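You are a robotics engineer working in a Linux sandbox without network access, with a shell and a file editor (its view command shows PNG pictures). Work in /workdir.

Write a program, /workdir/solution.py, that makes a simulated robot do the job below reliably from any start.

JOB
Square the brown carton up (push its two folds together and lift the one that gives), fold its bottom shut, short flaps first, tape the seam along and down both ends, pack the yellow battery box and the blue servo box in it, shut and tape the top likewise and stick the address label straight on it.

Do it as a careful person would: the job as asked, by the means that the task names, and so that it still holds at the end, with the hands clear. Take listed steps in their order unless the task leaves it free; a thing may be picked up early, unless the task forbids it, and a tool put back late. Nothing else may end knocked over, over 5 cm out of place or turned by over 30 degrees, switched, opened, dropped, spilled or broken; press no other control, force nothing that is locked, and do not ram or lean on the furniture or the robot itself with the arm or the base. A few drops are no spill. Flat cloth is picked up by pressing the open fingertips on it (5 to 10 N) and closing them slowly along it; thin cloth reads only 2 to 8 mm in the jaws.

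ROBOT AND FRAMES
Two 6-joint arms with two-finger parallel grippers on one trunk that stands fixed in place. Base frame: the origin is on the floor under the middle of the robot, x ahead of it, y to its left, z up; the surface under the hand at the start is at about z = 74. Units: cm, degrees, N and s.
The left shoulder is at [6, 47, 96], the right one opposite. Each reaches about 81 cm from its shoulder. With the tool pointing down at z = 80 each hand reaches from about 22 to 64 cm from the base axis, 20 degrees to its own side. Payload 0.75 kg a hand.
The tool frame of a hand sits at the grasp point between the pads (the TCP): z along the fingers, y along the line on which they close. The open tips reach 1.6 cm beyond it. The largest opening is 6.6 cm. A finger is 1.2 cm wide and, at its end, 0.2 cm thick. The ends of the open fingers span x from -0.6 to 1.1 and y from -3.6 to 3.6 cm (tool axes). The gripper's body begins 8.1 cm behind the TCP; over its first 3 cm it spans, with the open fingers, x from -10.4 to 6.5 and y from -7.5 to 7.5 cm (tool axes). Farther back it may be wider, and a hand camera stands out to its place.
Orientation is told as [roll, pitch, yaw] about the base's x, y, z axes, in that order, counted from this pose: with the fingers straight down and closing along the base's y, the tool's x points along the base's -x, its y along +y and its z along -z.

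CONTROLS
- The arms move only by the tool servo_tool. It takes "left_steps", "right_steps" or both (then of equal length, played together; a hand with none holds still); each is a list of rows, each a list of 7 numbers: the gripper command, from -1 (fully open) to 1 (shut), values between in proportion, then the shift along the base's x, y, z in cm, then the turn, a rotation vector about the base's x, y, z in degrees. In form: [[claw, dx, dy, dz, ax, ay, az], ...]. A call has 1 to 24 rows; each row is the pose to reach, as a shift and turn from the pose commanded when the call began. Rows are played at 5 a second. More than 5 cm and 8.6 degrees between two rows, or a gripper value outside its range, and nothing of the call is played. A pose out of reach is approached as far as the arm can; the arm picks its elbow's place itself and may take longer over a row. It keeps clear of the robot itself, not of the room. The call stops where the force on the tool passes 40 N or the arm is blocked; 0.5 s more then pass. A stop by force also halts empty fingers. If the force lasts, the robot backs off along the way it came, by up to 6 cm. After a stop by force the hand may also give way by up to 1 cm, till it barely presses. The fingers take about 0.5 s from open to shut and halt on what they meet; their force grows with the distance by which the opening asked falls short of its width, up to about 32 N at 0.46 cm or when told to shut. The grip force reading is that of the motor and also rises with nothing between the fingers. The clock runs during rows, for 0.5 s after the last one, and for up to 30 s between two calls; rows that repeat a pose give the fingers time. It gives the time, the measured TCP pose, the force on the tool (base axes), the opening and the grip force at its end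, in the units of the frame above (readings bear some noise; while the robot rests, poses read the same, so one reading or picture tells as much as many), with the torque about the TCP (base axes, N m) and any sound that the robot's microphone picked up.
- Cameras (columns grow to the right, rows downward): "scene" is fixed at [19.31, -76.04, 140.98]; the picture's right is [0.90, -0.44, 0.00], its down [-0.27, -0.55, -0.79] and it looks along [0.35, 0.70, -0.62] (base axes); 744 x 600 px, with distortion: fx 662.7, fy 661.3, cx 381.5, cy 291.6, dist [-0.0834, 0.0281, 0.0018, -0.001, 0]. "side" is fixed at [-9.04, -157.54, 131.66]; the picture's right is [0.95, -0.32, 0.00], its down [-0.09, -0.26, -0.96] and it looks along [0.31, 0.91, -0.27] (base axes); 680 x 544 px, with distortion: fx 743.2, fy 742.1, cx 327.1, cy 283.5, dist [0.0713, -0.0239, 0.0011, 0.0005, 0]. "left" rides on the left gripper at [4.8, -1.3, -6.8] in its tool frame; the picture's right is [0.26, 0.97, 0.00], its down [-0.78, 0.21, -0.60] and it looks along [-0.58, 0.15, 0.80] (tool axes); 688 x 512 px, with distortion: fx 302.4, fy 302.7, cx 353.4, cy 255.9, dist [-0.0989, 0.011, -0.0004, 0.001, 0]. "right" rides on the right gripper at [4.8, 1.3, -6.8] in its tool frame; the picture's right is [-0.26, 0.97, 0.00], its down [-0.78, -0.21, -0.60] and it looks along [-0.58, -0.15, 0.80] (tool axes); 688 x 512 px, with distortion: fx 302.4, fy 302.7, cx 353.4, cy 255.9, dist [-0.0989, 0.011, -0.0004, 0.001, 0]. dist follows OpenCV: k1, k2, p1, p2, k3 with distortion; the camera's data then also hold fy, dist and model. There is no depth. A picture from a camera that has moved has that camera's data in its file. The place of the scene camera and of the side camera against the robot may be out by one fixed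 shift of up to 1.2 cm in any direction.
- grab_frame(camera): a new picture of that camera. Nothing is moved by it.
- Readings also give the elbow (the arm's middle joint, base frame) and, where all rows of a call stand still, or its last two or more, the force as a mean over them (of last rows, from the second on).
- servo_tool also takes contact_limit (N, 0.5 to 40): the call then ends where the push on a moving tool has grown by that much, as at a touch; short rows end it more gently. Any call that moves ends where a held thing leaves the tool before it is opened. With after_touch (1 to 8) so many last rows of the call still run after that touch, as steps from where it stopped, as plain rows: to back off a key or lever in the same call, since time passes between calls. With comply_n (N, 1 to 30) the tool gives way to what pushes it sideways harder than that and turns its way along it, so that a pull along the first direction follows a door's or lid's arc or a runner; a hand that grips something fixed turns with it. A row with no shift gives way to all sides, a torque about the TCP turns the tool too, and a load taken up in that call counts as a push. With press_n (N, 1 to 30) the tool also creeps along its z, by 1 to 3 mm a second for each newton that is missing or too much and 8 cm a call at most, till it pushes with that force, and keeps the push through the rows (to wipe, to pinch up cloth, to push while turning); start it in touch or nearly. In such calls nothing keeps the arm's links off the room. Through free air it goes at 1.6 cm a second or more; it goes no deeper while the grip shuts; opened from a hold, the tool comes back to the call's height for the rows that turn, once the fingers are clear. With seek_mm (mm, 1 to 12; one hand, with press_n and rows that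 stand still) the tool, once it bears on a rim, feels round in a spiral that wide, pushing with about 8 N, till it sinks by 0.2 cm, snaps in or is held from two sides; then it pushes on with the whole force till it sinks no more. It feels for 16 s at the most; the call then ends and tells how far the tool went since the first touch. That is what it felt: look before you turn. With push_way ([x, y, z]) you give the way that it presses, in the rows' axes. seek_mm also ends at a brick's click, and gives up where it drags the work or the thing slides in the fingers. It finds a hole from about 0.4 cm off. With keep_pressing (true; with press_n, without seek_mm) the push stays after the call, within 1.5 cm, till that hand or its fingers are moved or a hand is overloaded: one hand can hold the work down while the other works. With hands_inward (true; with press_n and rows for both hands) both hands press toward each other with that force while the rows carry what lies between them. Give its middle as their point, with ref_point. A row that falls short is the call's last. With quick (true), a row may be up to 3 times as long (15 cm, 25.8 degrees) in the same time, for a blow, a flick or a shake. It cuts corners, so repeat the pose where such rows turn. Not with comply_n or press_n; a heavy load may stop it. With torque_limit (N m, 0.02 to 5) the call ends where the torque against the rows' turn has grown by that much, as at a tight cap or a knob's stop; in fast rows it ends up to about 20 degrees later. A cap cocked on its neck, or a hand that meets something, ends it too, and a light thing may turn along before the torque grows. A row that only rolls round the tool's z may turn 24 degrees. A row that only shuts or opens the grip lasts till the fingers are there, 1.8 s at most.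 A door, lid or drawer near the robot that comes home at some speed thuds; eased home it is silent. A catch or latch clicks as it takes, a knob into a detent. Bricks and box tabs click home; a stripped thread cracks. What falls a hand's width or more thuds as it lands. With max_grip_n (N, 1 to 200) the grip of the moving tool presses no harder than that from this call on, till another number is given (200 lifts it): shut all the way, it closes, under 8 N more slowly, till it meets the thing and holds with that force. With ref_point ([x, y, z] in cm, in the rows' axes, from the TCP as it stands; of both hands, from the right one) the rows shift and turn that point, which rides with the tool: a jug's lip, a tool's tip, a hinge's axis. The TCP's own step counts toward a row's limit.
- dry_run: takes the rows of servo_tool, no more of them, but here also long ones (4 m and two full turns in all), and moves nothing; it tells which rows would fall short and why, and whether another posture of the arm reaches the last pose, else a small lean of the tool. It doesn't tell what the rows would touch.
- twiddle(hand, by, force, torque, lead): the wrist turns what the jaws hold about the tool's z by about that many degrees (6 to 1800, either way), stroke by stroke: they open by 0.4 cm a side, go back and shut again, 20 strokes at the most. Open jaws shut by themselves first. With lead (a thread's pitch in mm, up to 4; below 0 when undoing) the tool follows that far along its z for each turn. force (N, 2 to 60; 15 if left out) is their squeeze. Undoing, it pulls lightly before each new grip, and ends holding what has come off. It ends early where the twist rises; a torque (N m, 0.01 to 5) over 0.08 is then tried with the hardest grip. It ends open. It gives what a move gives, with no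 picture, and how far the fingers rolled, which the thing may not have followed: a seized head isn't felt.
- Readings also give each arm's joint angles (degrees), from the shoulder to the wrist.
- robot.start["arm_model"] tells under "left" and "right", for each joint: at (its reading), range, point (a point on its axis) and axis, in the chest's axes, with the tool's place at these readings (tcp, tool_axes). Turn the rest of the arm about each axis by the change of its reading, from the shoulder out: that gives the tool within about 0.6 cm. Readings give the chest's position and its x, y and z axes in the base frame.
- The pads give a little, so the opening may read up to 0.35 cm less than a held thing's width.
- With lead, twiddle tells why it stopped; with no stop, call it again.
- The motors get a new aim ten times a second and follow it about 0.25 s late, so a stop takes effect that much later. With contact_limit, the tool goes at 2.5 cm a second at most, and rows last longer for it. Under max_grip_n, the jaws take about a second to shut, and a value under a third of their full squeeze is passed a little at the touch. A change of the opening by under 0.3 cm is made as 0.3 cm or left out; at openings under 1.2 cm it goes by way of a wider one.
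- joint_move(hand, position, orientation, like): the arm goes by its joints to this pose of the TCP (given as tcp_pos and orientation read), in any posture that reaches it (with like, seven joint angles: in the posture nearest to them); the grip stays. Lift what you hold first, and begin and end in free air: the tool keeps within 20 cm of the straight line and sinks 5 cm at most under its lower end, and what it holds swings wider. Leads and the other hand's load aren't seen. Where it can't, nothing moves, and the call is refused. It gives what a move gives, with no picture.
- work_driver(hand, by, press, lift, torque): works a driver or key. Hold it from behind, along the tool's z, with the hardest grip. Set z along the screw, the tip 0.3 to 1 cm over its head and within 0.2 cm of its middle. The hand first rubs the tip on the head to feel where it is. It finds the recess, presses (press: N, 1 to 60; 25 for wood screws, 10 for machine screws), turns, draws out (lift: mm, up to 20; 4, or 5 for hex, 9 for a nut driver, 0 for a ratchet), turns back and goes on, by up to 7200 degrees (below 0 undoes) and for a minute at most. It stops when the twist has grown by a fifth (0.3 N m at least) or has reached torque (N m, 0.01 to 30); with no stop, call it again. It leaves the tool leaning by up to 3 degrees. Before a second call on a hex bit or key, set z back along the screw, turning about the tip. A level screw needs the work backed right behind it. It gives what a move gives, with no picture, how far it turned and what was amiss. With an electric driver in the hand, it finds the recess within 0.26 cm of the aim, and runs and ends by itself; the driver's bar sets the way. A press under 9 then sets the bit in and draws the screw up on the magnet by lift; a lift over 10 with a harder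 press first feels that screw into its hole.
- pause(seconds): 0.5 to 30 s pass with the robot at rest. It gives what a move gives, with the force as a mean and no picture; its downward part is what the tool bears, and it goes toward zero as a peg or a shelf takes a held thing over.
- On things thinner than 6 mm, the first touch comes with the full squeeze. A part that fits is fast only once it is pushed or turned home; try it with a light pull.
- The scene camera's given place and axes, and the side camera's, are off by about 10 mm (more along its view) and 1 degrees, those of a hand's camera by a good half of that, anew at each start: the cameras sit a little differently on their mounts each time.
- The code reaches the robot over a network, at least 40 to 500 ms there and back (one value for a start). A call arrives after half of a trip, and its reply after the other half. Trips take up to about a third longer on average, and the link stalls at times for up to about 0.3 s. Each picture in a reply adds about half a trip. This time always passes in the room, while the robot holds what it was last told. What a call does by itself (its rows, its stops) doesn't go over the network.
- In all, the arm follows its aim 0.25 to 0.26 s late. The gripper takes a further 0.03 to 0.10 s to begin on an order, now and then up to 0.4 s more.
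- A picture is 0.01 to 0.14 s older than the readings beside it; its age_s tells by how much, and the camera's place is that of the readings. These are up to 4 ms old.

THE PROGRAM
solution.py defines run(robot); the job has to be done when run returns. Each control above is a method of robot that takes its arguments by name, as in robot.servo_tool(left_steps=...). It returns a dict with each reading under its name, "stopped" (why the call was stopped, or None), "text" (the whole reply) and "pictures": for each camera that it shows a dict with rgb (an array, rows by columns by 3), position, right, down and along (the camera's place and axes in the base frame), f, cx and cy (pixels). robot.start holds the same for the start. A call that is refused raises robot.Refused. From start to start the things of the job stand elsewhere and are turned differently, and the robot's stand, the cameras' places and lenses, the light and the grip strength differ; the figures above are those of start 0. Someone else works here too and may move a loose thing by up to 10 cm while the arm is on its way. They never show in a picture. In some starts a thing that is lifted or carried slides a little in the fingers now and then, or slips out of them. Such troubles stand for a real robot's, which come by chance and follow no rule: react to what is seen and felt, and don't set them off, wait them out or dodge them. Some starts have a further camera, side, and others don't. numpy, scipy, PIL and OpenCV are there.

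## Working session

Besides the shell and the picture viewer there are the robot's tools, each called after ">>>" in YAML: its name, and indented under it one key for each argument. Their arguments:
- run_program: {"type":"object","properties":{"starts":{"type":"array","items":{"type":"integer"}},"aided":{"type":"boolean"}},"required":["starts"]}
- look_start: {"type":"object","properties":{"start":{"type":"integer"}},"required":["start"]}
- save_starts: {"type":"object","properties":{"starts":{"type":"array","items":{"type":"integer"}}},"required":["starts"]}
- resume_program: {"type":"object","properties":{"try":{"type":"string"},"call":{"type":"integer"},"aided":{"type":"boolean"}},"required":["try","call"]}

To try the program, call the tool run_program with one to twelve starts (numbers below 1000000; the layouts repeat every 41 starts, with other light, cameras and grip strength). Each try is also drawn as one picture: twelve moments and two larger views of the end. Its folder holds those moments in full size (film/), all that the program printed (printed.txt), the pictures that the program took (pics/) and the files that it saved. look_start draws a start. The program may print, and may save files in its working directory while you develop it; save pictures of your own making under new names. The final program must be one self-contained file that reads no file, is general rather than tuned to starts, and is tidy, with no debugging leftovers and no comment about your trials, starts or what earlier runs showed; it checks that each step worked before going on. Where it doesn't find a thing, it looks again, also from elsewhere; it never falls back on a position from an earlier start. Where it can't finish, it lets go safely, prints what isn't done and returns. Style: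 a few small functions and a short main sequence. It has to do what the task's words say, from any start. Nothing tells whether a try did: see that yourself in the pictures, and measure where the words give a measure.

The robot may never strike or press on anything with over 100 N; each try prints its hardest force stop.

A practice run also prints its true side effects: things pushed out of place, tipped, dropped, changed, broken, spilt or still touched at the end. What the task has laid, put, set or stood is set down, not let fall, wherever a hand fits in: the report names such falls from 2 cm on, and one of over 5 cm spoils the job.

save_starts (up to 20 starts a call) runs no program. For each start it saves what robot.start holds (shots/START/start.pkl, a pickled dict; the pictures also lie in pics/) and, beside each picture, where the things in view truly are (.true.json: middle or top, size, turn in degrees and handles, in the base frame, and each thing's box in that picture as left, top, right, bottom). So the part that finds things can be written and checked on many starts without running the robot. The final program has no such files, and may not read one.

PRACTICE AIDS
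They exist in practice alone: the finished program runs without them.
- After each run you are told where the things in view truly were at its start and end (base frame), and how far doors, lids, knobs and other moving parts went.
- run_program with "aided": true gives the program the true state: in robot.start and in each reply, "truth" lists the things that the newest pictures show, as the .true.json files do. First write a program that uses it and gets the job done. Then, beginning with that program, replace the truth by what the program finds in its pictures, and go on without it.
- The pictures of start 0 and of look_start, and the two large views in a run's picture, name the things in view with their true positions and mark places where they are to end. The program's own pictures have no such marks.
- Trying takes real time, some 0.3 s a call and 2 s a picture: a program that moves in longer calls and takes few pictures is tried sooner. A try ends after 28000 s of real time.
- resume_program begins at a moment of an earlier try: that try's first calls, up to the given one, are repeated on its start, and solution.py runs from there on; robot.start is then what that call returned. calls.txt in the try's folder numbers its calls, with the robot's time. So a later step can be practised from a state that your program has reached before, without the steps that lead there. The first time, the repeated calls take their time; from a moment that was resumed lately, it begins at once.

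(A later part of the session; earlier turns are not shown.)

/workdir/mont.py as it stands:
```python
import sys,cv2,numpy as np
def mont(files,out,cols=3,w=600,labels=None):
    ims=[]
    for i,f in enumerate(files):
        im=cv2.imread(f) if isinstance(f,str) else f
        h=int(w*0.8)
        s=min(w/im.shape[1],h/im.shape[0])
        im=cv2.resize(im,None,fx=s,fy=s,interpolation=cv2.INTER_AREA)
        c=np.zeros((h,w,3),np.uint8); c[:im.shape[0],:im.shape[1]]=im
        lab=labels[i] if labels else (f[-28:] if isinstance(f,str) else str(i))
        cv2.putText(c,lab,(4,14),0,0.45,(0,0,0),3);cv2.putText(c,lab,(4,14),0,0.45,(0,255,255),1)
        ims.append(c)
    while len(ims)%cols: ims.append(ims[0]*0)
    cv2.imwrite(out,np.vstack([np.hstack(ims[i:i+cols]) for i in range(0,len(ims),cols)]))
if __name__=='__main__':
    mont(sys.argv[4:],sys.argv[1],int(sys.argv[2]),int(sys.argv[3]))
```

```bash
cd /workdir && cat src/h_tape.py src/i_pack.py src/j_label.py
```

```text
# ---------------------------------------------------------------- taping

ROLLER = np.array([14.15, -5.05, 2.9])      # on the gun
ROLL = np.concatenate([ring((3.3, 0.9), 3.8, 5.4), ring((3.3, 0.9), 5.4, 5.3), ring((3.3, 0.9), 5.4, 0.5)[[6, 9, 10]]])
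SEAT = np.array([45, -5, 0, 0, 0.0])        # the lifted gun swings in the fingers till it rests on the hand


def in_hand(seat, points):
    """The gun's axes and these points of it in the tool's frame; seat: its swing, its twist and its shift."""
    axes = FLIP @ DOWN @ turn(Y, seat[0]) @ turn(X, seat[1])
    return axes, (points - (-6.1, -1.7, 2) + seat[2:]) @ axes.T - 2.1 * UP


def see_seat(bot):
    """Looks how the gun sits in the right hand."""
    view = photo(bot, bot.R)
    keep('hang', [view])  #DEV
    p, R = view.hand
    seat, score = fit([view], lambda x: np.array([p + in_hand(seat, ROLL)[1] @ R.T for seat in x]), SEAT,
                      (4, 3, 0.7, 0.15, 0.4), 4000, 0.3)
    print('   seat', seat, round(score, 2))  #DEV
    if score < 0.5 or bot.R.width < 1.6:
        raise Trouble('the gun does not sit in the hand as it should')
    return seat


def swinging(gun, angle):
    """The hand's pose when the gun is lifted by that angle with its front end on the table."""
    return (gun.at(*GUN_GRIP) + 20 * (1 - cos(angle)) * gun.u + 20 * sin(angle) * UP,
            turn(UP, gun.pose[2]) @ DOWN @ FLIP)


def lift_gun(bot):
    gun = grip_gun(bot, 180, 12)
    bot.check(bot.go({bot.R: [swinging(gun, a) for a in (15, 30, 45, 55)]}, step=1.2))
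    bot.grip(bot.R, SHUT)
    bot.check(bot.move(bot.R, bot.R.aim + 13 * UP, free=True))


def lay_gun(bot):
    gun = Frame(bot.parking['gun'])
    p, R = swinging(gun, 50)
    bot.travel({bot.R: (p + 14 * UP, R, SHUT)})
    bot.reach({bot.R: [(p + 3 * UP,)]})
    bot.check(bot.go({bot.R: [swinging(gun, a) for a in (45, 30, 15, 2)]}, step=0.8))
    let_go(bot, bot.R, 4.6)
    bot.places['gun'] = gun.pose


def rolling(carton, seat, u, up, tilt, v=0.0):
    """The hand's pose when the gun's roller is at this place from the middle of the seam, its handle tilted up."""
    axes, roller = in_hand(seat, ROLLER)
    R = turn(carton.v, tilt) @ np.column_stack([carton.u, UP, -carton.v]) @ axes.T
    return carton.at(u, v, carton.rim + CARD + up) - R @ roller, R, SHUT


def run_tape(bot, carton):
    """Rolls a strip up the far end, along the seam and down the near end, and cuts it."""
    def roll(*stops, step=0.6):
        """Tells whether tape was heard to come off the roll."""
        bot.heard = ''
        for stop in stops:  #DEV
            bot.check(bot.go({R: [rolling(carton, seat, *stop)]}, step=step, sweep=3))
            gt(bot, '')  #DEV
        return 'rip' in bot.heard

    L, R = bot.arms
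    bot.carton = carton  #DEV
    bot.travel({R: rolling(carton, SEAT, 15, 7, 78, -12)})
    bot.reach({R: [rolling(carton, SEAT, 15, 5, 78)]})
    seat = see_seat(bot)
    bot.seat = seat  #DEV
    for u in (8.4, 7.6, 6.8):
        bot.reach({R: [rolling(carton, seat, 14.5, -4.5, 78)]}, step=1.5)
        if roll((u, -4.5, 78), (u - 0.3, -3.5, 78), (u - 0.3, -1.5, 78), (u, 0.3, 78)):
            break
        roll((14.5, 0, 78))
    else:
        raise Trouble('the tape does not take hold')
    roll((9.4, 1.6, 78), (8.4, 1.2, 78))
    if not roll((8.4, -1, 78), (0.5, -1, 75)):
        raise Trouble('no tape comes off along the seam')
    bot.taped, bot.flaps[[RIGHT, LEFT]] = True, 90
    bot.check(bot.go({L: [holding_down(carton, *stop) for stop in ((*HOLD, 1), (-4, 5, 1), (-1, 5.2, 1), (-1, 5.2, -3))]},
                     step=0.7))
    gt(bot, 'L aside')  #DEV
    roll((-5, -0.8, 72), (-11, -0.8, 72), (-12.5, 0.7, 72), (-13.5, 0.7, 60), (-14, 0.7, 45), (-14, 0.5, 28), step=1)
    roll((-14, -1.2, 28, 0.4), (-11.5, -1.5, 28, 0.8))
    u = next((u for u in (-9.6, -9.0) if roll((u, -1.5, 28, 0.8))), -8.4)
    roll((u, -2, 28, 0.8), (u, -3.6, 28, 0.8))
    roll((-14, -3.6, 28), (-17.5, -1, 40), (-17.5, 5, 60), step=1)
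    roll((-5, 8, 78, -20), step=2.5)


def see_tape(bot, carton):
    """How far down both ends the strip runs unbroken from the middle of the seam; below 0 it ends before the rim."""
    half = np.r_[0:9.3:0.25, 11.3:18.4:0.25]
    along, v = np.meshgrid(np.r_[-half[::-1], half], (-5, -4.5, -4, 4, 4.5, 5, -1, -0.5, 0, 0.5, 1))
    down = np.abs(along) - LENGTH / 2 - CARD
    points = (carton.at(0, 0, carton.rim + CARD) + v[..., None] * carton.v - np.maximum(down, 0)[..., None] * UP
              + np.clip(along, -LENGTH / 2 - CARD, LENGTH / 2 + CARD)[..., None] * carton.u)
    contrast = 0
    make_way(bot, bot.R)
    for end in (1, -1):
        view, = look(bot, bot.R, carton.at(end * LENGTH / 2, 0, carton.rim - 1), 23 - 2 * end,
                     0.3 * carton.v - (1.05 * end + 0.15) * carton.u - UP)
        cv2.imwrite(f'{bot.robot.calls}_leg{end}.png', view.rgb[..., ::-1])  #DEV
        colour = np.log(view.sample(cv2.GaussianBlur(view.rgb, (0, 0), 1), points) + 8.0)
        warmth = colour[..., 0] - colour[..., 2]
        step = ndimage.median_filter(np.median(warmth[6:], 0) - np.median(warmth[:6], 0), 5)
        contrast = np.maximum(contrast, step * (end * along[0] > -LENGTH / 2))
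    print('   tape', contrast[::5], [down[0, (contrast < 0.12) & (along[0] * end > 0)].min(initial=8).round(1) for end in (1, -1)])  #DEV
    return down[0, contrast < 0.12].min(initial=8)


def shut_and_tape(bot):
    if not bot.taped and min(bot.flaps) > 80:
        bot.flaps[[RIGHT, LEFT]] = 50       # let go before they were taped, they have sprung back
    if bot.L.busy: bot.flaps[[RIGHT, LEFT]] = 89  #DEV
    carton = shut_long_flaps(bot)
    ck(bot, 'mid')  #DEV
    lift_gun(bot)
    try:
        run_tape(bot, carton)
    except Trouble:
        bot.R.rest()
        bot.move(bot.R, point(bot.R.aim, 112) - 4 * carton.v, step=1.5, free=True)
        raise
    finally:
        lay_gun(bot)
    withdraw(bot, bot.L)
    carton = see_standing(bot)
    leg = see_tape(bot, carton)
    if leg < 3.5:
        bot.taped = leg > -9
        raise Trouble('the tape does not run along the seam and down both ends')


# ---------------------------------------------------------------- turning the carton over and packing it

def clamping(bot, frame, height, half, lean, roll):
    """Both hands' poses with their open fingertips that far from a middle, rolled about the line between them."""
    goals = {}
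    for arm, out in ((bot.L, frame.v), (bot.R, -frame.v)):
        R = tool(-out, np.cross(turn(frame.v, 10 - roll) @ UP, out)) @ turn(Y, -lean * np.sign(cos(roll)))
        goals[arm] = frame.at(0, 0, height) + (half + extent(R, OPEN, -out)) * out, R, OPEN
    return goals


def roll_over(bot, carton):
    """Both hands take the carton by its long walls and roll it, low over the table, onto its taped bottom."""
    def go(*stops, **options):
        poses = [clamping(bot, *stop) for stop in stops]
        bot.check(bot.go({arm: [goals[arm] for goals in poses] for arm in bot.arms}, **options))
        ct(bot, stops[-1])  #DEV

    u, v = feeder_corners(bot, carton.pose).T
    shift, high, low = np.clip(u[v < 28].min(initial=9) - 3, -4, 0), 10.2, UPRIGHT + FLAP - 10.2
    start = Frame(np.r_[carton.at(shift, 0, 0)[:2], carton.pose[2]])
    end = Frame((min(36, feeder_corners(bot, (0, 0, 0))[:, 0].min() - 9.5), -15, 0))
    rise(bot, *bot.arms, height=99)
    bot.travel(clamping(bot, start, 24, 11, 8, 0))
    bot.reach({arm: [goal] for arm, goal in clamping(bot, start, high, 9, 8, 0).items()}, step=1.5)
    for half in np.arange(7.2, 5.5, -0.25):
        go((start, high, half, 8, 0), step=0.6)
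        if (bot.L.force - bot.R.force) @ carton.v / 2 > 13:
            break
    else:
        raise Trouble('the carton is not between the hands')
    go((start, 12, half, 8, 0), (end, 14, half, 0, 0), step=1, sweep=3)
    go(*[(end, np.interp(a, (0, 45, 135, 180), (14, 17, 14, 9)), half, 0, a) for a in range(15, 181, 15)])
    shot(bot, 'rolled', ('side',))  #DEV
    bot.places['carton'], bot.rim, bot.flaps = np.r_[end.at(shift, 0, 0)[:2], 0], UPRIGHT, np.zeros(4)
    bot.taped = False
    go((end, low + 1.5, half, 10, 180), (end, low, half, 10, 180), step=0.7)
    go((end, low, 7.6, 14, 180), (end, low + 1, 10, 25, 180), step=0.7)
    go((end, 25, 13, 25, 180), free=True)


def turn_over(bot):
    if bot.rim == ON_FLAPS:
        roll_over(bot, see_standing(bot))
    stand_aside(bot, *bot.arms)
    place_carton(bot, see_standing(bot), SHORT_WAY)


PACKED = {'yellow': (0.7, CARD), 'blue': (1.8, CARD + 3.5)}     # place across the carton, and height
PACK_GRIP, PACK_LEAN = 3.2, -24                                 # so the hand fits between the flaps


def lies_ready(bot, colour):
    dx, dy, turned = bot.places[colour] - bot.parking[colour]
    return np.hypot(dx, dy) < 3 and abs(wrap(turned, 180)) < 25


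def plan_packing(bot, colour, foot):
    if not lies_ready(bot, colour):
        raise Trouble(f'the {colour} box does not lie ready')
    (x, y, way), wanted = bot.places[colour], bot.parking[colour][2]
    return bot.R, Frame((x, y, wanted + wrap(way - wanted, 180))), (PACK_LEAN, PACK_GRIP - PACKED[colour][0]), 0


def see_slip(view, colour, hold):
    """How far the box has slid along itself and upward in the fingers, and how far it has tipped."""
    (p, R), (p0, R0) = view.hand, box_hold(Frame((0, 0, 0)), colour, 0, *hold)
    faces = block(BOXES[colour]) + TABLE * UP - p0
    x, score = fit([view], lambda x: np.array([p + (faces @ turn(Y, k[3]).T + k[:3]) @ R0 @ R.T for k in x]),
                   np.zeros(4), (0.5, 0.1, 0.4, 6), 1500, 0.3)
    print('   slip', x, round(score, 2))  #DEV
    return x[0], x[2], x[3]


def lower_box(bot, carton, colour, hold):
    """Carries the box over the flaps and down to its place in the carton, and lets go."""
    def packed(height):
        return box_hold(Frame(np.r_[carton.at(0, v, 0)[:2], carton.pose[2] + 90]), colour, foot + height, *hold)

    arm, (v, foot) = bot.R, PACKED[colour]
    p, R = packed(18.5 - foot)
    bot.check(bot.go({arm: [(point(arm.aim + 0.1 * (p - arm.aim), p[2]),), (p, R)]}, free=True))
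    along, up, tipped = see_slip(photo(bot, arm), colour, hold)
    if abs(along) > 0.8 or abs(tipped) > 15 or arm.width < 2:
        raise Trouble(f'the {colour} box has slipped')
    bot.reach({arm: [packed(17.5 - foot)]})
    why = bot.go({arm: [packed(-up)]}, step=0.8)
    bt(bot, colour, 'down')  #DEV
    if why or arm.p[2] - arm.aim[2] > 0.8:
        bot.go({arm: [packed(18.5 - foot)]}, step=1.2, free=True)
        raise Trouble(f'the {colour} box does not go down to its place')
    bot.grip(arm, BOXES[colour][1] + 1.4)
    bot.check(bot.go({arm: [packed(17 - foot)]}, step=1.2, free=True))


def is_packed(bot, colour):
    carton, foot = Frame(bot.places['carton']), PACKED[colour][1]
    make_way(bot, bot.R)
    pose = find_box(look(bot, bot.R, carton.at(0, 0, foot + 3), 28 - foot), colour, foot)
    print('   packed at', None if pose is None else carton.local(point(pose, 0)), pose)  #DEV
    return pose is not None and np.all(np.abs(carton.local(point(pose, 0))[:2]) < (5, 4))


def pack_box(bot, colour):
    carton = place_carton(bot, see_standing(bot), SHORT_WAY)
    if bot.places[colour] is None and is_packed(bot, colour):
        return
    if bot.places[colour] is None or not lies_ready(bot, colour):
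        park_box(bot, colour)
    arm, hold = pick_box(bot, colour, 0.0, plan_packing)
    start = arm.aim, arm.aim_R
    try:
        lower_box(bot, carton, colour, hold)
    except Trouble:
        if arm.width > 2 and arm.grip == SHUT:
            bot.go({arm: [(point(start[0], arm.aim[2]), start[1]), (start[0] - 4.3 * UP,)]}, step=1.5)
        raise
    bot.places[colour] = None
    if not is_packed(bot, colour):
        raise Trouble(f'the {colour} box is not in the carton')


def pack_yellow(bot):
    pack_box(bot, 'yellow')


def pack_blue(bot):
    pack_box(bot, 'blue')


# ---------------------------------------------------------------- the label

LABEL_GRIP = 3.9        # from its middle toward the end that stands out of the feeder


def take_label(bot):
    """The left fingers pinch the label's free end and draw it off its backing."""
    arm, label = bot.L, locate(bot, 'label')
    R = arm.easier(label.at(0, -LABEL_GRIP, 7.5), blade(label.v, 18))
    bot.travel({arm: (label.at(0, -11, 17), R, 3)})
    bot.reach({arm: [(label.at(0, -8, 7.9),)]})
    label = confirm(bot, arm, lambda x: placed(FEEDER, x), label)
    bot.reach({arm: [(label.at(0, -7, 7.8),), (label.at(0, -LABEL_GRIP, 7.8),)]}, step=0.6)
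    bot.grip(arm, SHUT)
    lt(bot, 'shut')  #DEV
    bot.check(bot.go({arm: [(label.at(0, v, height),) for v, height in ((-6, 8.7), (-11, 11), (-14, 14), (-16, 20))]},
                     step=0.6, free=True))
    arm.busy = True


def see_label_hang(bot):
    """How far the label has slid across and along the left fingers, and how far it has turned between them."""
    def shape(x):
        faces = []
        for across, along, turned, droop in x:
            side, ahead, flat = (R @ turn(Y, turned)).T[[0, 2, 1]]
            fold = p + (across - 3.8) * side + (along + LABEL_GRIP - 1.9) * ahead
            faces.append([face(fold, 7.6 * side, -3.8 * ahead),
                          face(fold, 7.6 * side, 7.6 * (cos(droop) * ahead - np.sign(flat[2]) * sin(droop) * flat))])
        return np.array(faces)

    views = look(bot, bot.R, bot.L.p + 4 * bot.L.R[:, 2], 25, [-0.5, 0.4, -1], [-0.1, 0.8, -1])
    p, R = bot.L.p, bot.L.R
    x, score = fit(views, shape, (0, 0, 0, 14), (0.6, 0.5, 8, 8), 1000, 0.6)
    print('   hang', x, round(score, 2))  #DEV
    cv2.imwrite('hang.png', np.hstack([draw(v, shape(x[None])[0]) for v in views]))  #DEV
    if score < 0.6:
        raise Trouble('the label is not in the fingers')
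    return x[:3]


def dabbing(carton, u, gap, opening):
    return carton.at(u, 0, carton.rim + gap), turn(UP, carton.pose[2]) @ DOWN, opening


def lay_label(bot, carton):
    """The label's far end goes down first. The right hand holds it down while the left one slips out from under it."""
    def holding(angle, back=0.0, opening=SHUT):
        p = carton.at(5.7 - (5.5 + LABEL_GRIP) * cos(angle), 0, carton.rim + (5.5 + LABEL_GRIP) * sin(angle))
        return p - nominal @ [across, 0, along] - back * axes[:, 2], axes, opening

    L, R = bot.arms
    axes = nominal = min((blade(carton.u, 36) @ roll for roll in (np.eye(3), FLIP)), key=lambda a: -a[:, 0] @ L.R[:, 0])
    across = along = 0
    stand_aside(bot, R)
    bot.reach({L: [(point(holding(65)[0], L.aim[2]), axes), holding(65)]}, step=1.5)
    across, along, turned = see_label_hang(bot)
    axes = nominal @ turn(Y, -turned)
    bot.travel({R: (carton.at(6, -8, carton.rim + 12), *dabbing(carton, 0, 0, 4)[1:])})
    bot.reach({L: [holding(60)]})
    bot.check(bot.go({L: [holding(a) for a in range(55, 10, -5)] + [holding(8)]}, step=0.4))
    lt(bot, 'laid', ('side',))  #DEV
    bot.reach({R: [dabbing(carton, 3.8, 5, 4), dabbing(carton, 3.8, 1.2, 4)]})
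    bot.check(bot.go({R: [dabbing(carton, u, gap, 4) for u, gap in ((3.8, -0.5), (3.8, 1.2), (0.6, 1.2), (0.6, -0.5))]},
                     step=0.5))
    lt(bot, 'held', ('side',))  #DEV
    bot.check(bot.go({L: [holding(8, 0, 1), holding(8, 0, 1), holding(8, 4, 1)]}, step=0.4))
    lt(bot, 'out', ('side',))  #DEV
    L.busy = False
    bot.check(bot.move(L, L.aim + 12 * carton.v + 8 * UP, free=True))
    stand_aside(bot, L)
    bot.check(bot.move(R, R.aim + 3 * UP, free=True))


def smooth_label(bot, label):
    """Both fingertips press the label down all over, from its middle outward."""
    arm = bot.R
    bot.reach({arm: [dabbing(label, 0, 4, 2), dabbing(label, 0, 0.5, 2)]})
    bot.check(bot.move(arm, *dabbing(label, 0, -0.1, 2), step=0.5))
    bot.bear(arm, 12)
    depth = label.local(arm.aim)[2] - label.rim
    for opening, u in itertools.product((2, 5.6), (0, -2.5, -4.7, 2.5, 4.7)):
        bot.check(bot.go({arm: [(point(arm.aim, TABLE + label.rim + 1.8),), dabbing(label, u, 1.8, opening),
                                dabbing(label, u, depth, opening)]}, step=0.8))
        tr(bot, 'dab')  #DEV
    rise(bot, arm)


def see_stuck_label(bot, carton):
    """The label's place on the carton, told like the carton's own; None if it is not there."""
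    make_way(bot, bot.R)
    views = look(bot, bot.R, carton.at(0, 0, carton.rim), 24, 0.2 * carton.v - UP)
    pose, score = fit(views, lambda x: placed(block((11.4, 7.6, carton.rim))[:1], x), carton.pose, (1.5, 1, 6), 2000, 0.6)
    print('   stuck', carton.local(point(pose, 0))[:2], round(pose[2] - carton.pose[2], 1), round(score, 2))  #DEV
    return Carton(np.r_[pose, 90, carton.flaps], carton.rim) if score > 0.9 else None


def stick_label(bot):
    carton = see_standing(bot)
    label = see_stuck_label(bot, carton)
    if label is None:
        take_label(bot)
        ck(bot, 'mid')  #DEV
        carton = see_standing(bot)
        lay_label(bot, carton)
        label = see_stuck_label(bot, carton)
    if label is None:
        raise Trouble('the label is not on the carton')
    smooth_label(bot, label)
    if abs(label.pose[2] - carton.pose[2]) > 8:
        print('The label is not straight.')
```

```bash
cd /workdir && ls runs | tail -14 && ls runs/115_start146 | grep leg && python3 mont.py v/a.png 4 500 runs/115_start146/*leg-1.png && grep -n "tape\|==" runs/115_start146/log.txt | head -60
```

```text
114_start30
114_start34
114_start5
114_start8
115_start124
115_start128
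115_start131
115_start137
115_start139
115_start144
115_start145
115_start146
115_start148
115_start153
1039_leg1.png
1043_leg-1.png
1186_leg1.png
1190_leg-1.png
533_leg1.png
537_leg-1.png
887_leg1.png
891_leg-1.png
1:== 0 finding the things (t=0)
12:== 1 moving the tape gun aside (t=183)
19:== 2 moving the boxes aside (t=219)
31:== 3 squaring the carton up (t=312)
74:== 4 standing it up (t=557)
86:== 5 folding the short bottom flaps (t=608)
104:== 6 shutting and taping the bottom (t=721)
155:   tape [0.01 0.02 0.76 0.77 0.79 0.79 0.74 0.74 0.76 0.77 0.78 0.78 0.79 0.79 0.79 0.8  0.8  0.8  0.8  0.8  0.79 0.7  0.7  0.7  0.71 0.66 0.01] [np.float64(6.5), np.float64(6.5)]
157:== 7 turning the carton over (t=1042)
175:== 8 packing the yellow box (t=1171)
187:== 9 packing the blue box (t=1241)
199:== 10 folding the short top flaps (t=1307)
218:== 11 shutting and taping the top (t=1423)
268:   tape [0.86 0.88 0.87 0.73 0.   0.01 0.74 0.76 0.78 0.79 0.8  0.8  0.8  0.8  0.8  0.8  0.8  0.8  0.8  0.79 0.8  0.73 0.7  0.68 0.7  0.72 0.7 ] [np.float64(8.0), np.float64(1.0)]
269:the tape does not run along the seam and down both ends
270:FAILED at ['1656 shut_and_tape']
321:   tape [0.88 0.86 0.88 0.73 0.01 0.01 0.75 0.76 0.78 0.79 0.79 0.79 0.8  0.8  0.8  0.8  0.79 0.79 0.78 0.79 0.78 0.72 0.69 0.67 0.72 0.71 0.68] [np.float64(8.0), np.float64(1.0)]
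322:the tape does not run along the seam and down both ends
323:FAILED at ['1656 shut_and_tape']
374:   tape [0.85 0.86 0.85 0.85 0.86 0.86 0.74 0.76 0.78 0.78 0.79 0.79 0.8  0.8  0.8  0.79 0.79 0.79 0.79 0.79 0.78 0.73 0.7  0.68 0.67 0.68 0.72] [np.float64(8.0), np.float64(8.0)]
376:== 12 sticking the label on (t=2274)
403:== 13 putting the tape gun back (t=2470)
410:== 14 taking the hands away (t=2506)
```

View /workdir/v/a.png

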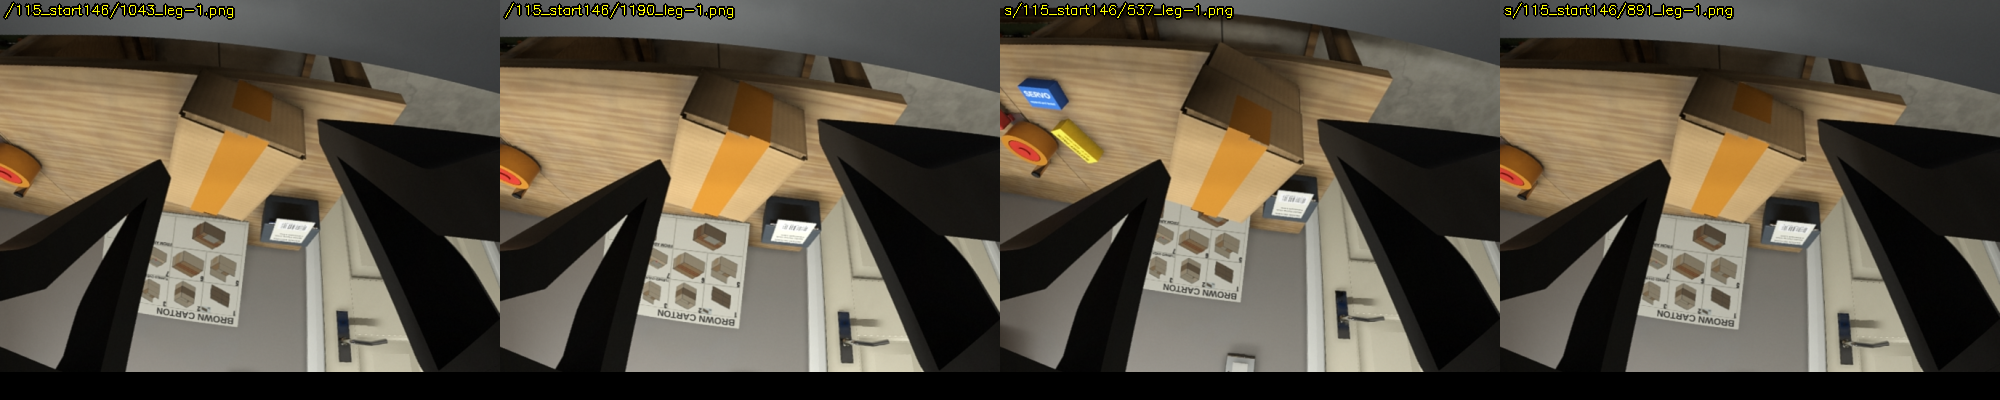

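```bash
cd /workdir && for r in 146; do sed -n '104,156p;218,375p' runs/115_start$r/log.txt | cut -c1-190 | awk '/aim\(-1[14]\.. 0\.[48]|aim\(-[89]\.. 0.8|aim\(-14.0 0.0 -3.6|tape|heard/' | tail -80 | awk '/aim\(-14.0 0.4/{p=1} p{print} /tape/{p=0}'; done
```

```text
[486]  aim(-14.0 0.4 -1.2) hand(-13.8 0.5 -0.9) true(-13.9 0.0 -0.9) rot(-0 -2 0) F(-1 -1 -1) w 2.17 q(-75 77 44) C(-0.0 0.2) 0 90 0 91 3
[488]  aim(-11.5 0.8 -1.5) hand(-11.5 0.9 -1.5) true(-11.5 0.5 -1.4) rot(-0 -2 0) F(-7 7 -6) w 2.17 q(-76 74 46) C(-0.0 0.2) 0 90 0 91 3
[490]  aim(-9.6 0.8 -1.5) hand(-10.0 1.0 -1.6) true(-11.5 0.6 -3.3) rot(1 -2 -6) F(-9 7 -6) w 2.36 q(-77 71 47) C(-0.0 0.2) 0 90 0 91 3
[492]  aim(-9.0 0.8 -1.5) hand(-9.8 1.1 -1.7) true(-11.5 0.7 -3.5) rot(3 -3 -7) F(-10 8 -5) w 2.39 q(-78 70 47) C(-0.0 0.2) 0 90 0 91 3
    ![493]  heard: rip
[494]  aim(-8.4 0.8 -2.0) hand(-9.2 1.2 -2.1) true(-11.6 0.3 -4.6) rot(8 -5 -9) F(-11 7 -5) w 2.51 q(-79 70 48) C(-0.0 0.2) 0 90 0 91 3
[496]  aim(-8.4 0.8 -3.6) hand(-9.2 1.2 -3.6) true(-11.8 0.3 -6.3) rot(9 -5 -10) F(-6 0 -0) w 2.51 q(-80 69 51) C(-0.0 0.2) 0 90 0 91 3
    ![499]  heard: snap
   tape [0.01 0.02 0.76 0.77 0.79 0.79 0.74 0.74 0.76 0.77 0.78 0.78 0.79 0.79 0.79 0.8  0.8  0.8  0.8  0.8  0.79 0.7  0.7  0.7  0.71 0.66 0.01] [np.float64(6.5), np.float64(6.5)]
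[838]  aim(-14.0 0.4 -1.2) hand(-13.7 0.3 -1.1) true(-13.9 0.5 -1.4) rot(5 -0 -1) F(4 -6 -2) w 2.17 q(-82 75 62) C(-0.0 0.1) 0 90 90 90 90
[840]  aim(-11.5 0.8 -1.5) hand(-11.2 0.6 -1.5) true(-11.7 0.8 -2.2) rot(5 -0 -2) F(-6 8 -8) w 2.2 q(-84 72 64) C(-0.0 0.1) 0 90 90 90 90
[842]  aim(-9.6 0.8 -1.5) hand(-9.9 0.9 -1.7) true(-11.9 -0.0 -3.7) rot(11 -5 -7) F(-8 7 -7) w 2.33 q(-86 70 66) C(-0.0 0.1) 0 90 90 90 90
[844]  aim(-9.0 0.8 -1.5) hand(-9.4 0.9 -1.8) true(-12.0 -1.2 -4.1) rot(16 -10 -8) F(-9 8 -9) w 2.39 q(-87 70 66) C(-0.0 0.1) 0 90 90 90 90
[846]  aim(-8.4 0.8 -2.0) hand(-8.9 0.9 -2.1) true(-11.8 -1.4 -4.7) rot(16 -11 -9) F(-6 2 -1) w 2.45 q(-88 69 68) C(-0.0 0.1) 0 90 90 90 90
[848]  aim(-8.4 0.8 -3.6) hand(-8.8 1.0 -3.6) true(-11.9 -1.4 -6.4) rot(16 -11 -9) F(-5 1 -0) w 2.45 q(-89 69 71) C(-0.0 0.1) 0 90 90 90 90
    ![853]  heard: snap
   tape [0.86 0.88 0.87 0.73 0.   0.01 0.74 0.76 0.78 0.79 0.8  0.8  0.8  0.8  0.8  0.8  0.8  0.8  0.8  0.79 0.8  0.73 0.7  0.68 0.7  0.72 0.7 ] [np.float64(8.0), np.float64(1.0)]
[989]  aim(-14.0 0.4 -1.2) hand(-13.7 0.5 -1.2) true(-13.6 0.7 -1.6) rot(3 0 -1) F(3 -6 -2) w 2.17 q(-82 74 61) C(-0.0 0.1) 0 90 90 90 90
[991]  aim(-11.5 0.8 -1.5) hand(-11.3 0.9 -1.7) true(-11.7 1.0 -2.6) rot(3 -0 -3) F(-9 8 -8) w 2.2 q(-84 71 63) C(-0.0 0.1) 0 90 90 90 90
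[993]  aim(-9.6 0.8 -1.5) hand(-10.1 1.1 -1.9) true(-11.9 -0.0 -4.1) rot(11 -6 -7) F(-9 7 -8) w 2.33 q(-86 69 65) C(-0.0 0.1) 0 90 90 90 90
[995]  aim(-9.0 0.8 -1.5) hand(-9.5 1.1 -2.0) true(-11.8 -0.8 -4.6) rot(13 -9 -9) F(-9 7 -8) w 2.42 q(-87 68 65) C(-0.0 0.1) 0 90 90 90 90
[997]  aim(-8.4 0.8 -2.0) hand(-8.9 1.3 -2.2) true(-11.9 -1.4 -5.2) rot(15 -12 -10) F(-5 1 -2) w 2.51 q(-88 68 66) C(-0.0 0.1) 0 90 90 90 90
[999]  aim(-8.4 0.8 -3.6) hand(-8.8 1.3 -3.8) true(-12.0 -1.3 -6.9) rot(15 -12 -10) F(-5 1 -0) w 2.51 q(-89 68 69) C(-0.0 0.1) 0 90 90 90 90
[1001]  aim(-14.0 0.0 -3.6) hand(-13.5 -0.1 -3.4) true(-15.3 -2.2 -5.7) rot(12 -9 -7) F(7 -6 -2) w 2.33 q(-83 74 65) C(-0.0 0.1) 0 90 90 90 90
    ![1006]  heard: snap
   tape [0.88 0.86 0.88 0.73 0.01 0.01 0.75 0.76 0.78 0.79 0.79 0.79 0.8  0.8  0.8  0.8  0.79 0.79 0.78 0.79 0.78 0.72 0.69 0.67 0.72 0.71 0.68] [np.float64(8.0), np.float64(1.0)]
[1139]  aim(-14.0 0.4 -1.2) hand(-13.8 0.4 -1.3) true(-14.7 0.7 -2.8) rot(8 -1 -5) F(5 -7 -1) w 2.2 q(-83 76 65) C(-0.0 0.1) 1 90 90 90 90
[1141]  aim(-11.5 0.8 -1.5) hand(-11.2 0.8 -1.7) true(-12.2 1.1 -3.2) rot(6 -0 -5) F(-6 8 -8) w 2.2 q(-86 73 67) C(-0.0 0.1) 1 90 90 90 90
    ![1142]  heard: rip
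[1143]  aim(-9.6 0.8 -1.5) hand(-10.0 1.0 -1.9) true(-11.8 -1.4 -3.8) rot(18 -10 -5) F(-9 7 -8) w 2.2 q(-88 71 69) C(-0.0 0.1) 1 90 90 90 90
[1145]  aim(-9.6 0.8 -2.0) hand(-9.9 1.1 -2.2) true(-11.9 -1.3 -4.4) rot(18 -10 -6) F(-3 -1 -0) w 2.23 q(-88 71 70) C(-0.0 0.1) 1 90 90 90 90
[1147]  aim(-9.6 0.8 -3.6) hand(-9.9 1.0 -3.8) true(-11.9 -1.3 -6.0) rot(18 -10 -6) F(-3 -0 -0) w 2.23 q(-89 71 72) C(-0.0 0.1) 1 90 90 90 90
[1149]  aim(-14.0 0.0 -3.6) hand(-13.7 0.0 -3.5) true(-15.5 -2.3 -5.5) rot(17 -10 -5) F(7 -6 -2) w 2.2 q(-84 76 70) C(-0.0 0.1) 1 90 90 90 90
    ![1152]  heard: snap
   tape [0.85 0.86 0.85 0.85 0.86 0.86 0.74 0.76 0.78 0.78 0.79 0.79 0.8  0.8  0.8  0.79 0.79 0.79 0.79 0.79 0.78 0.73 0.7  0.68 0.67 0.68 0.72] [np.float64(8.0), np.float64(8.0)]
```

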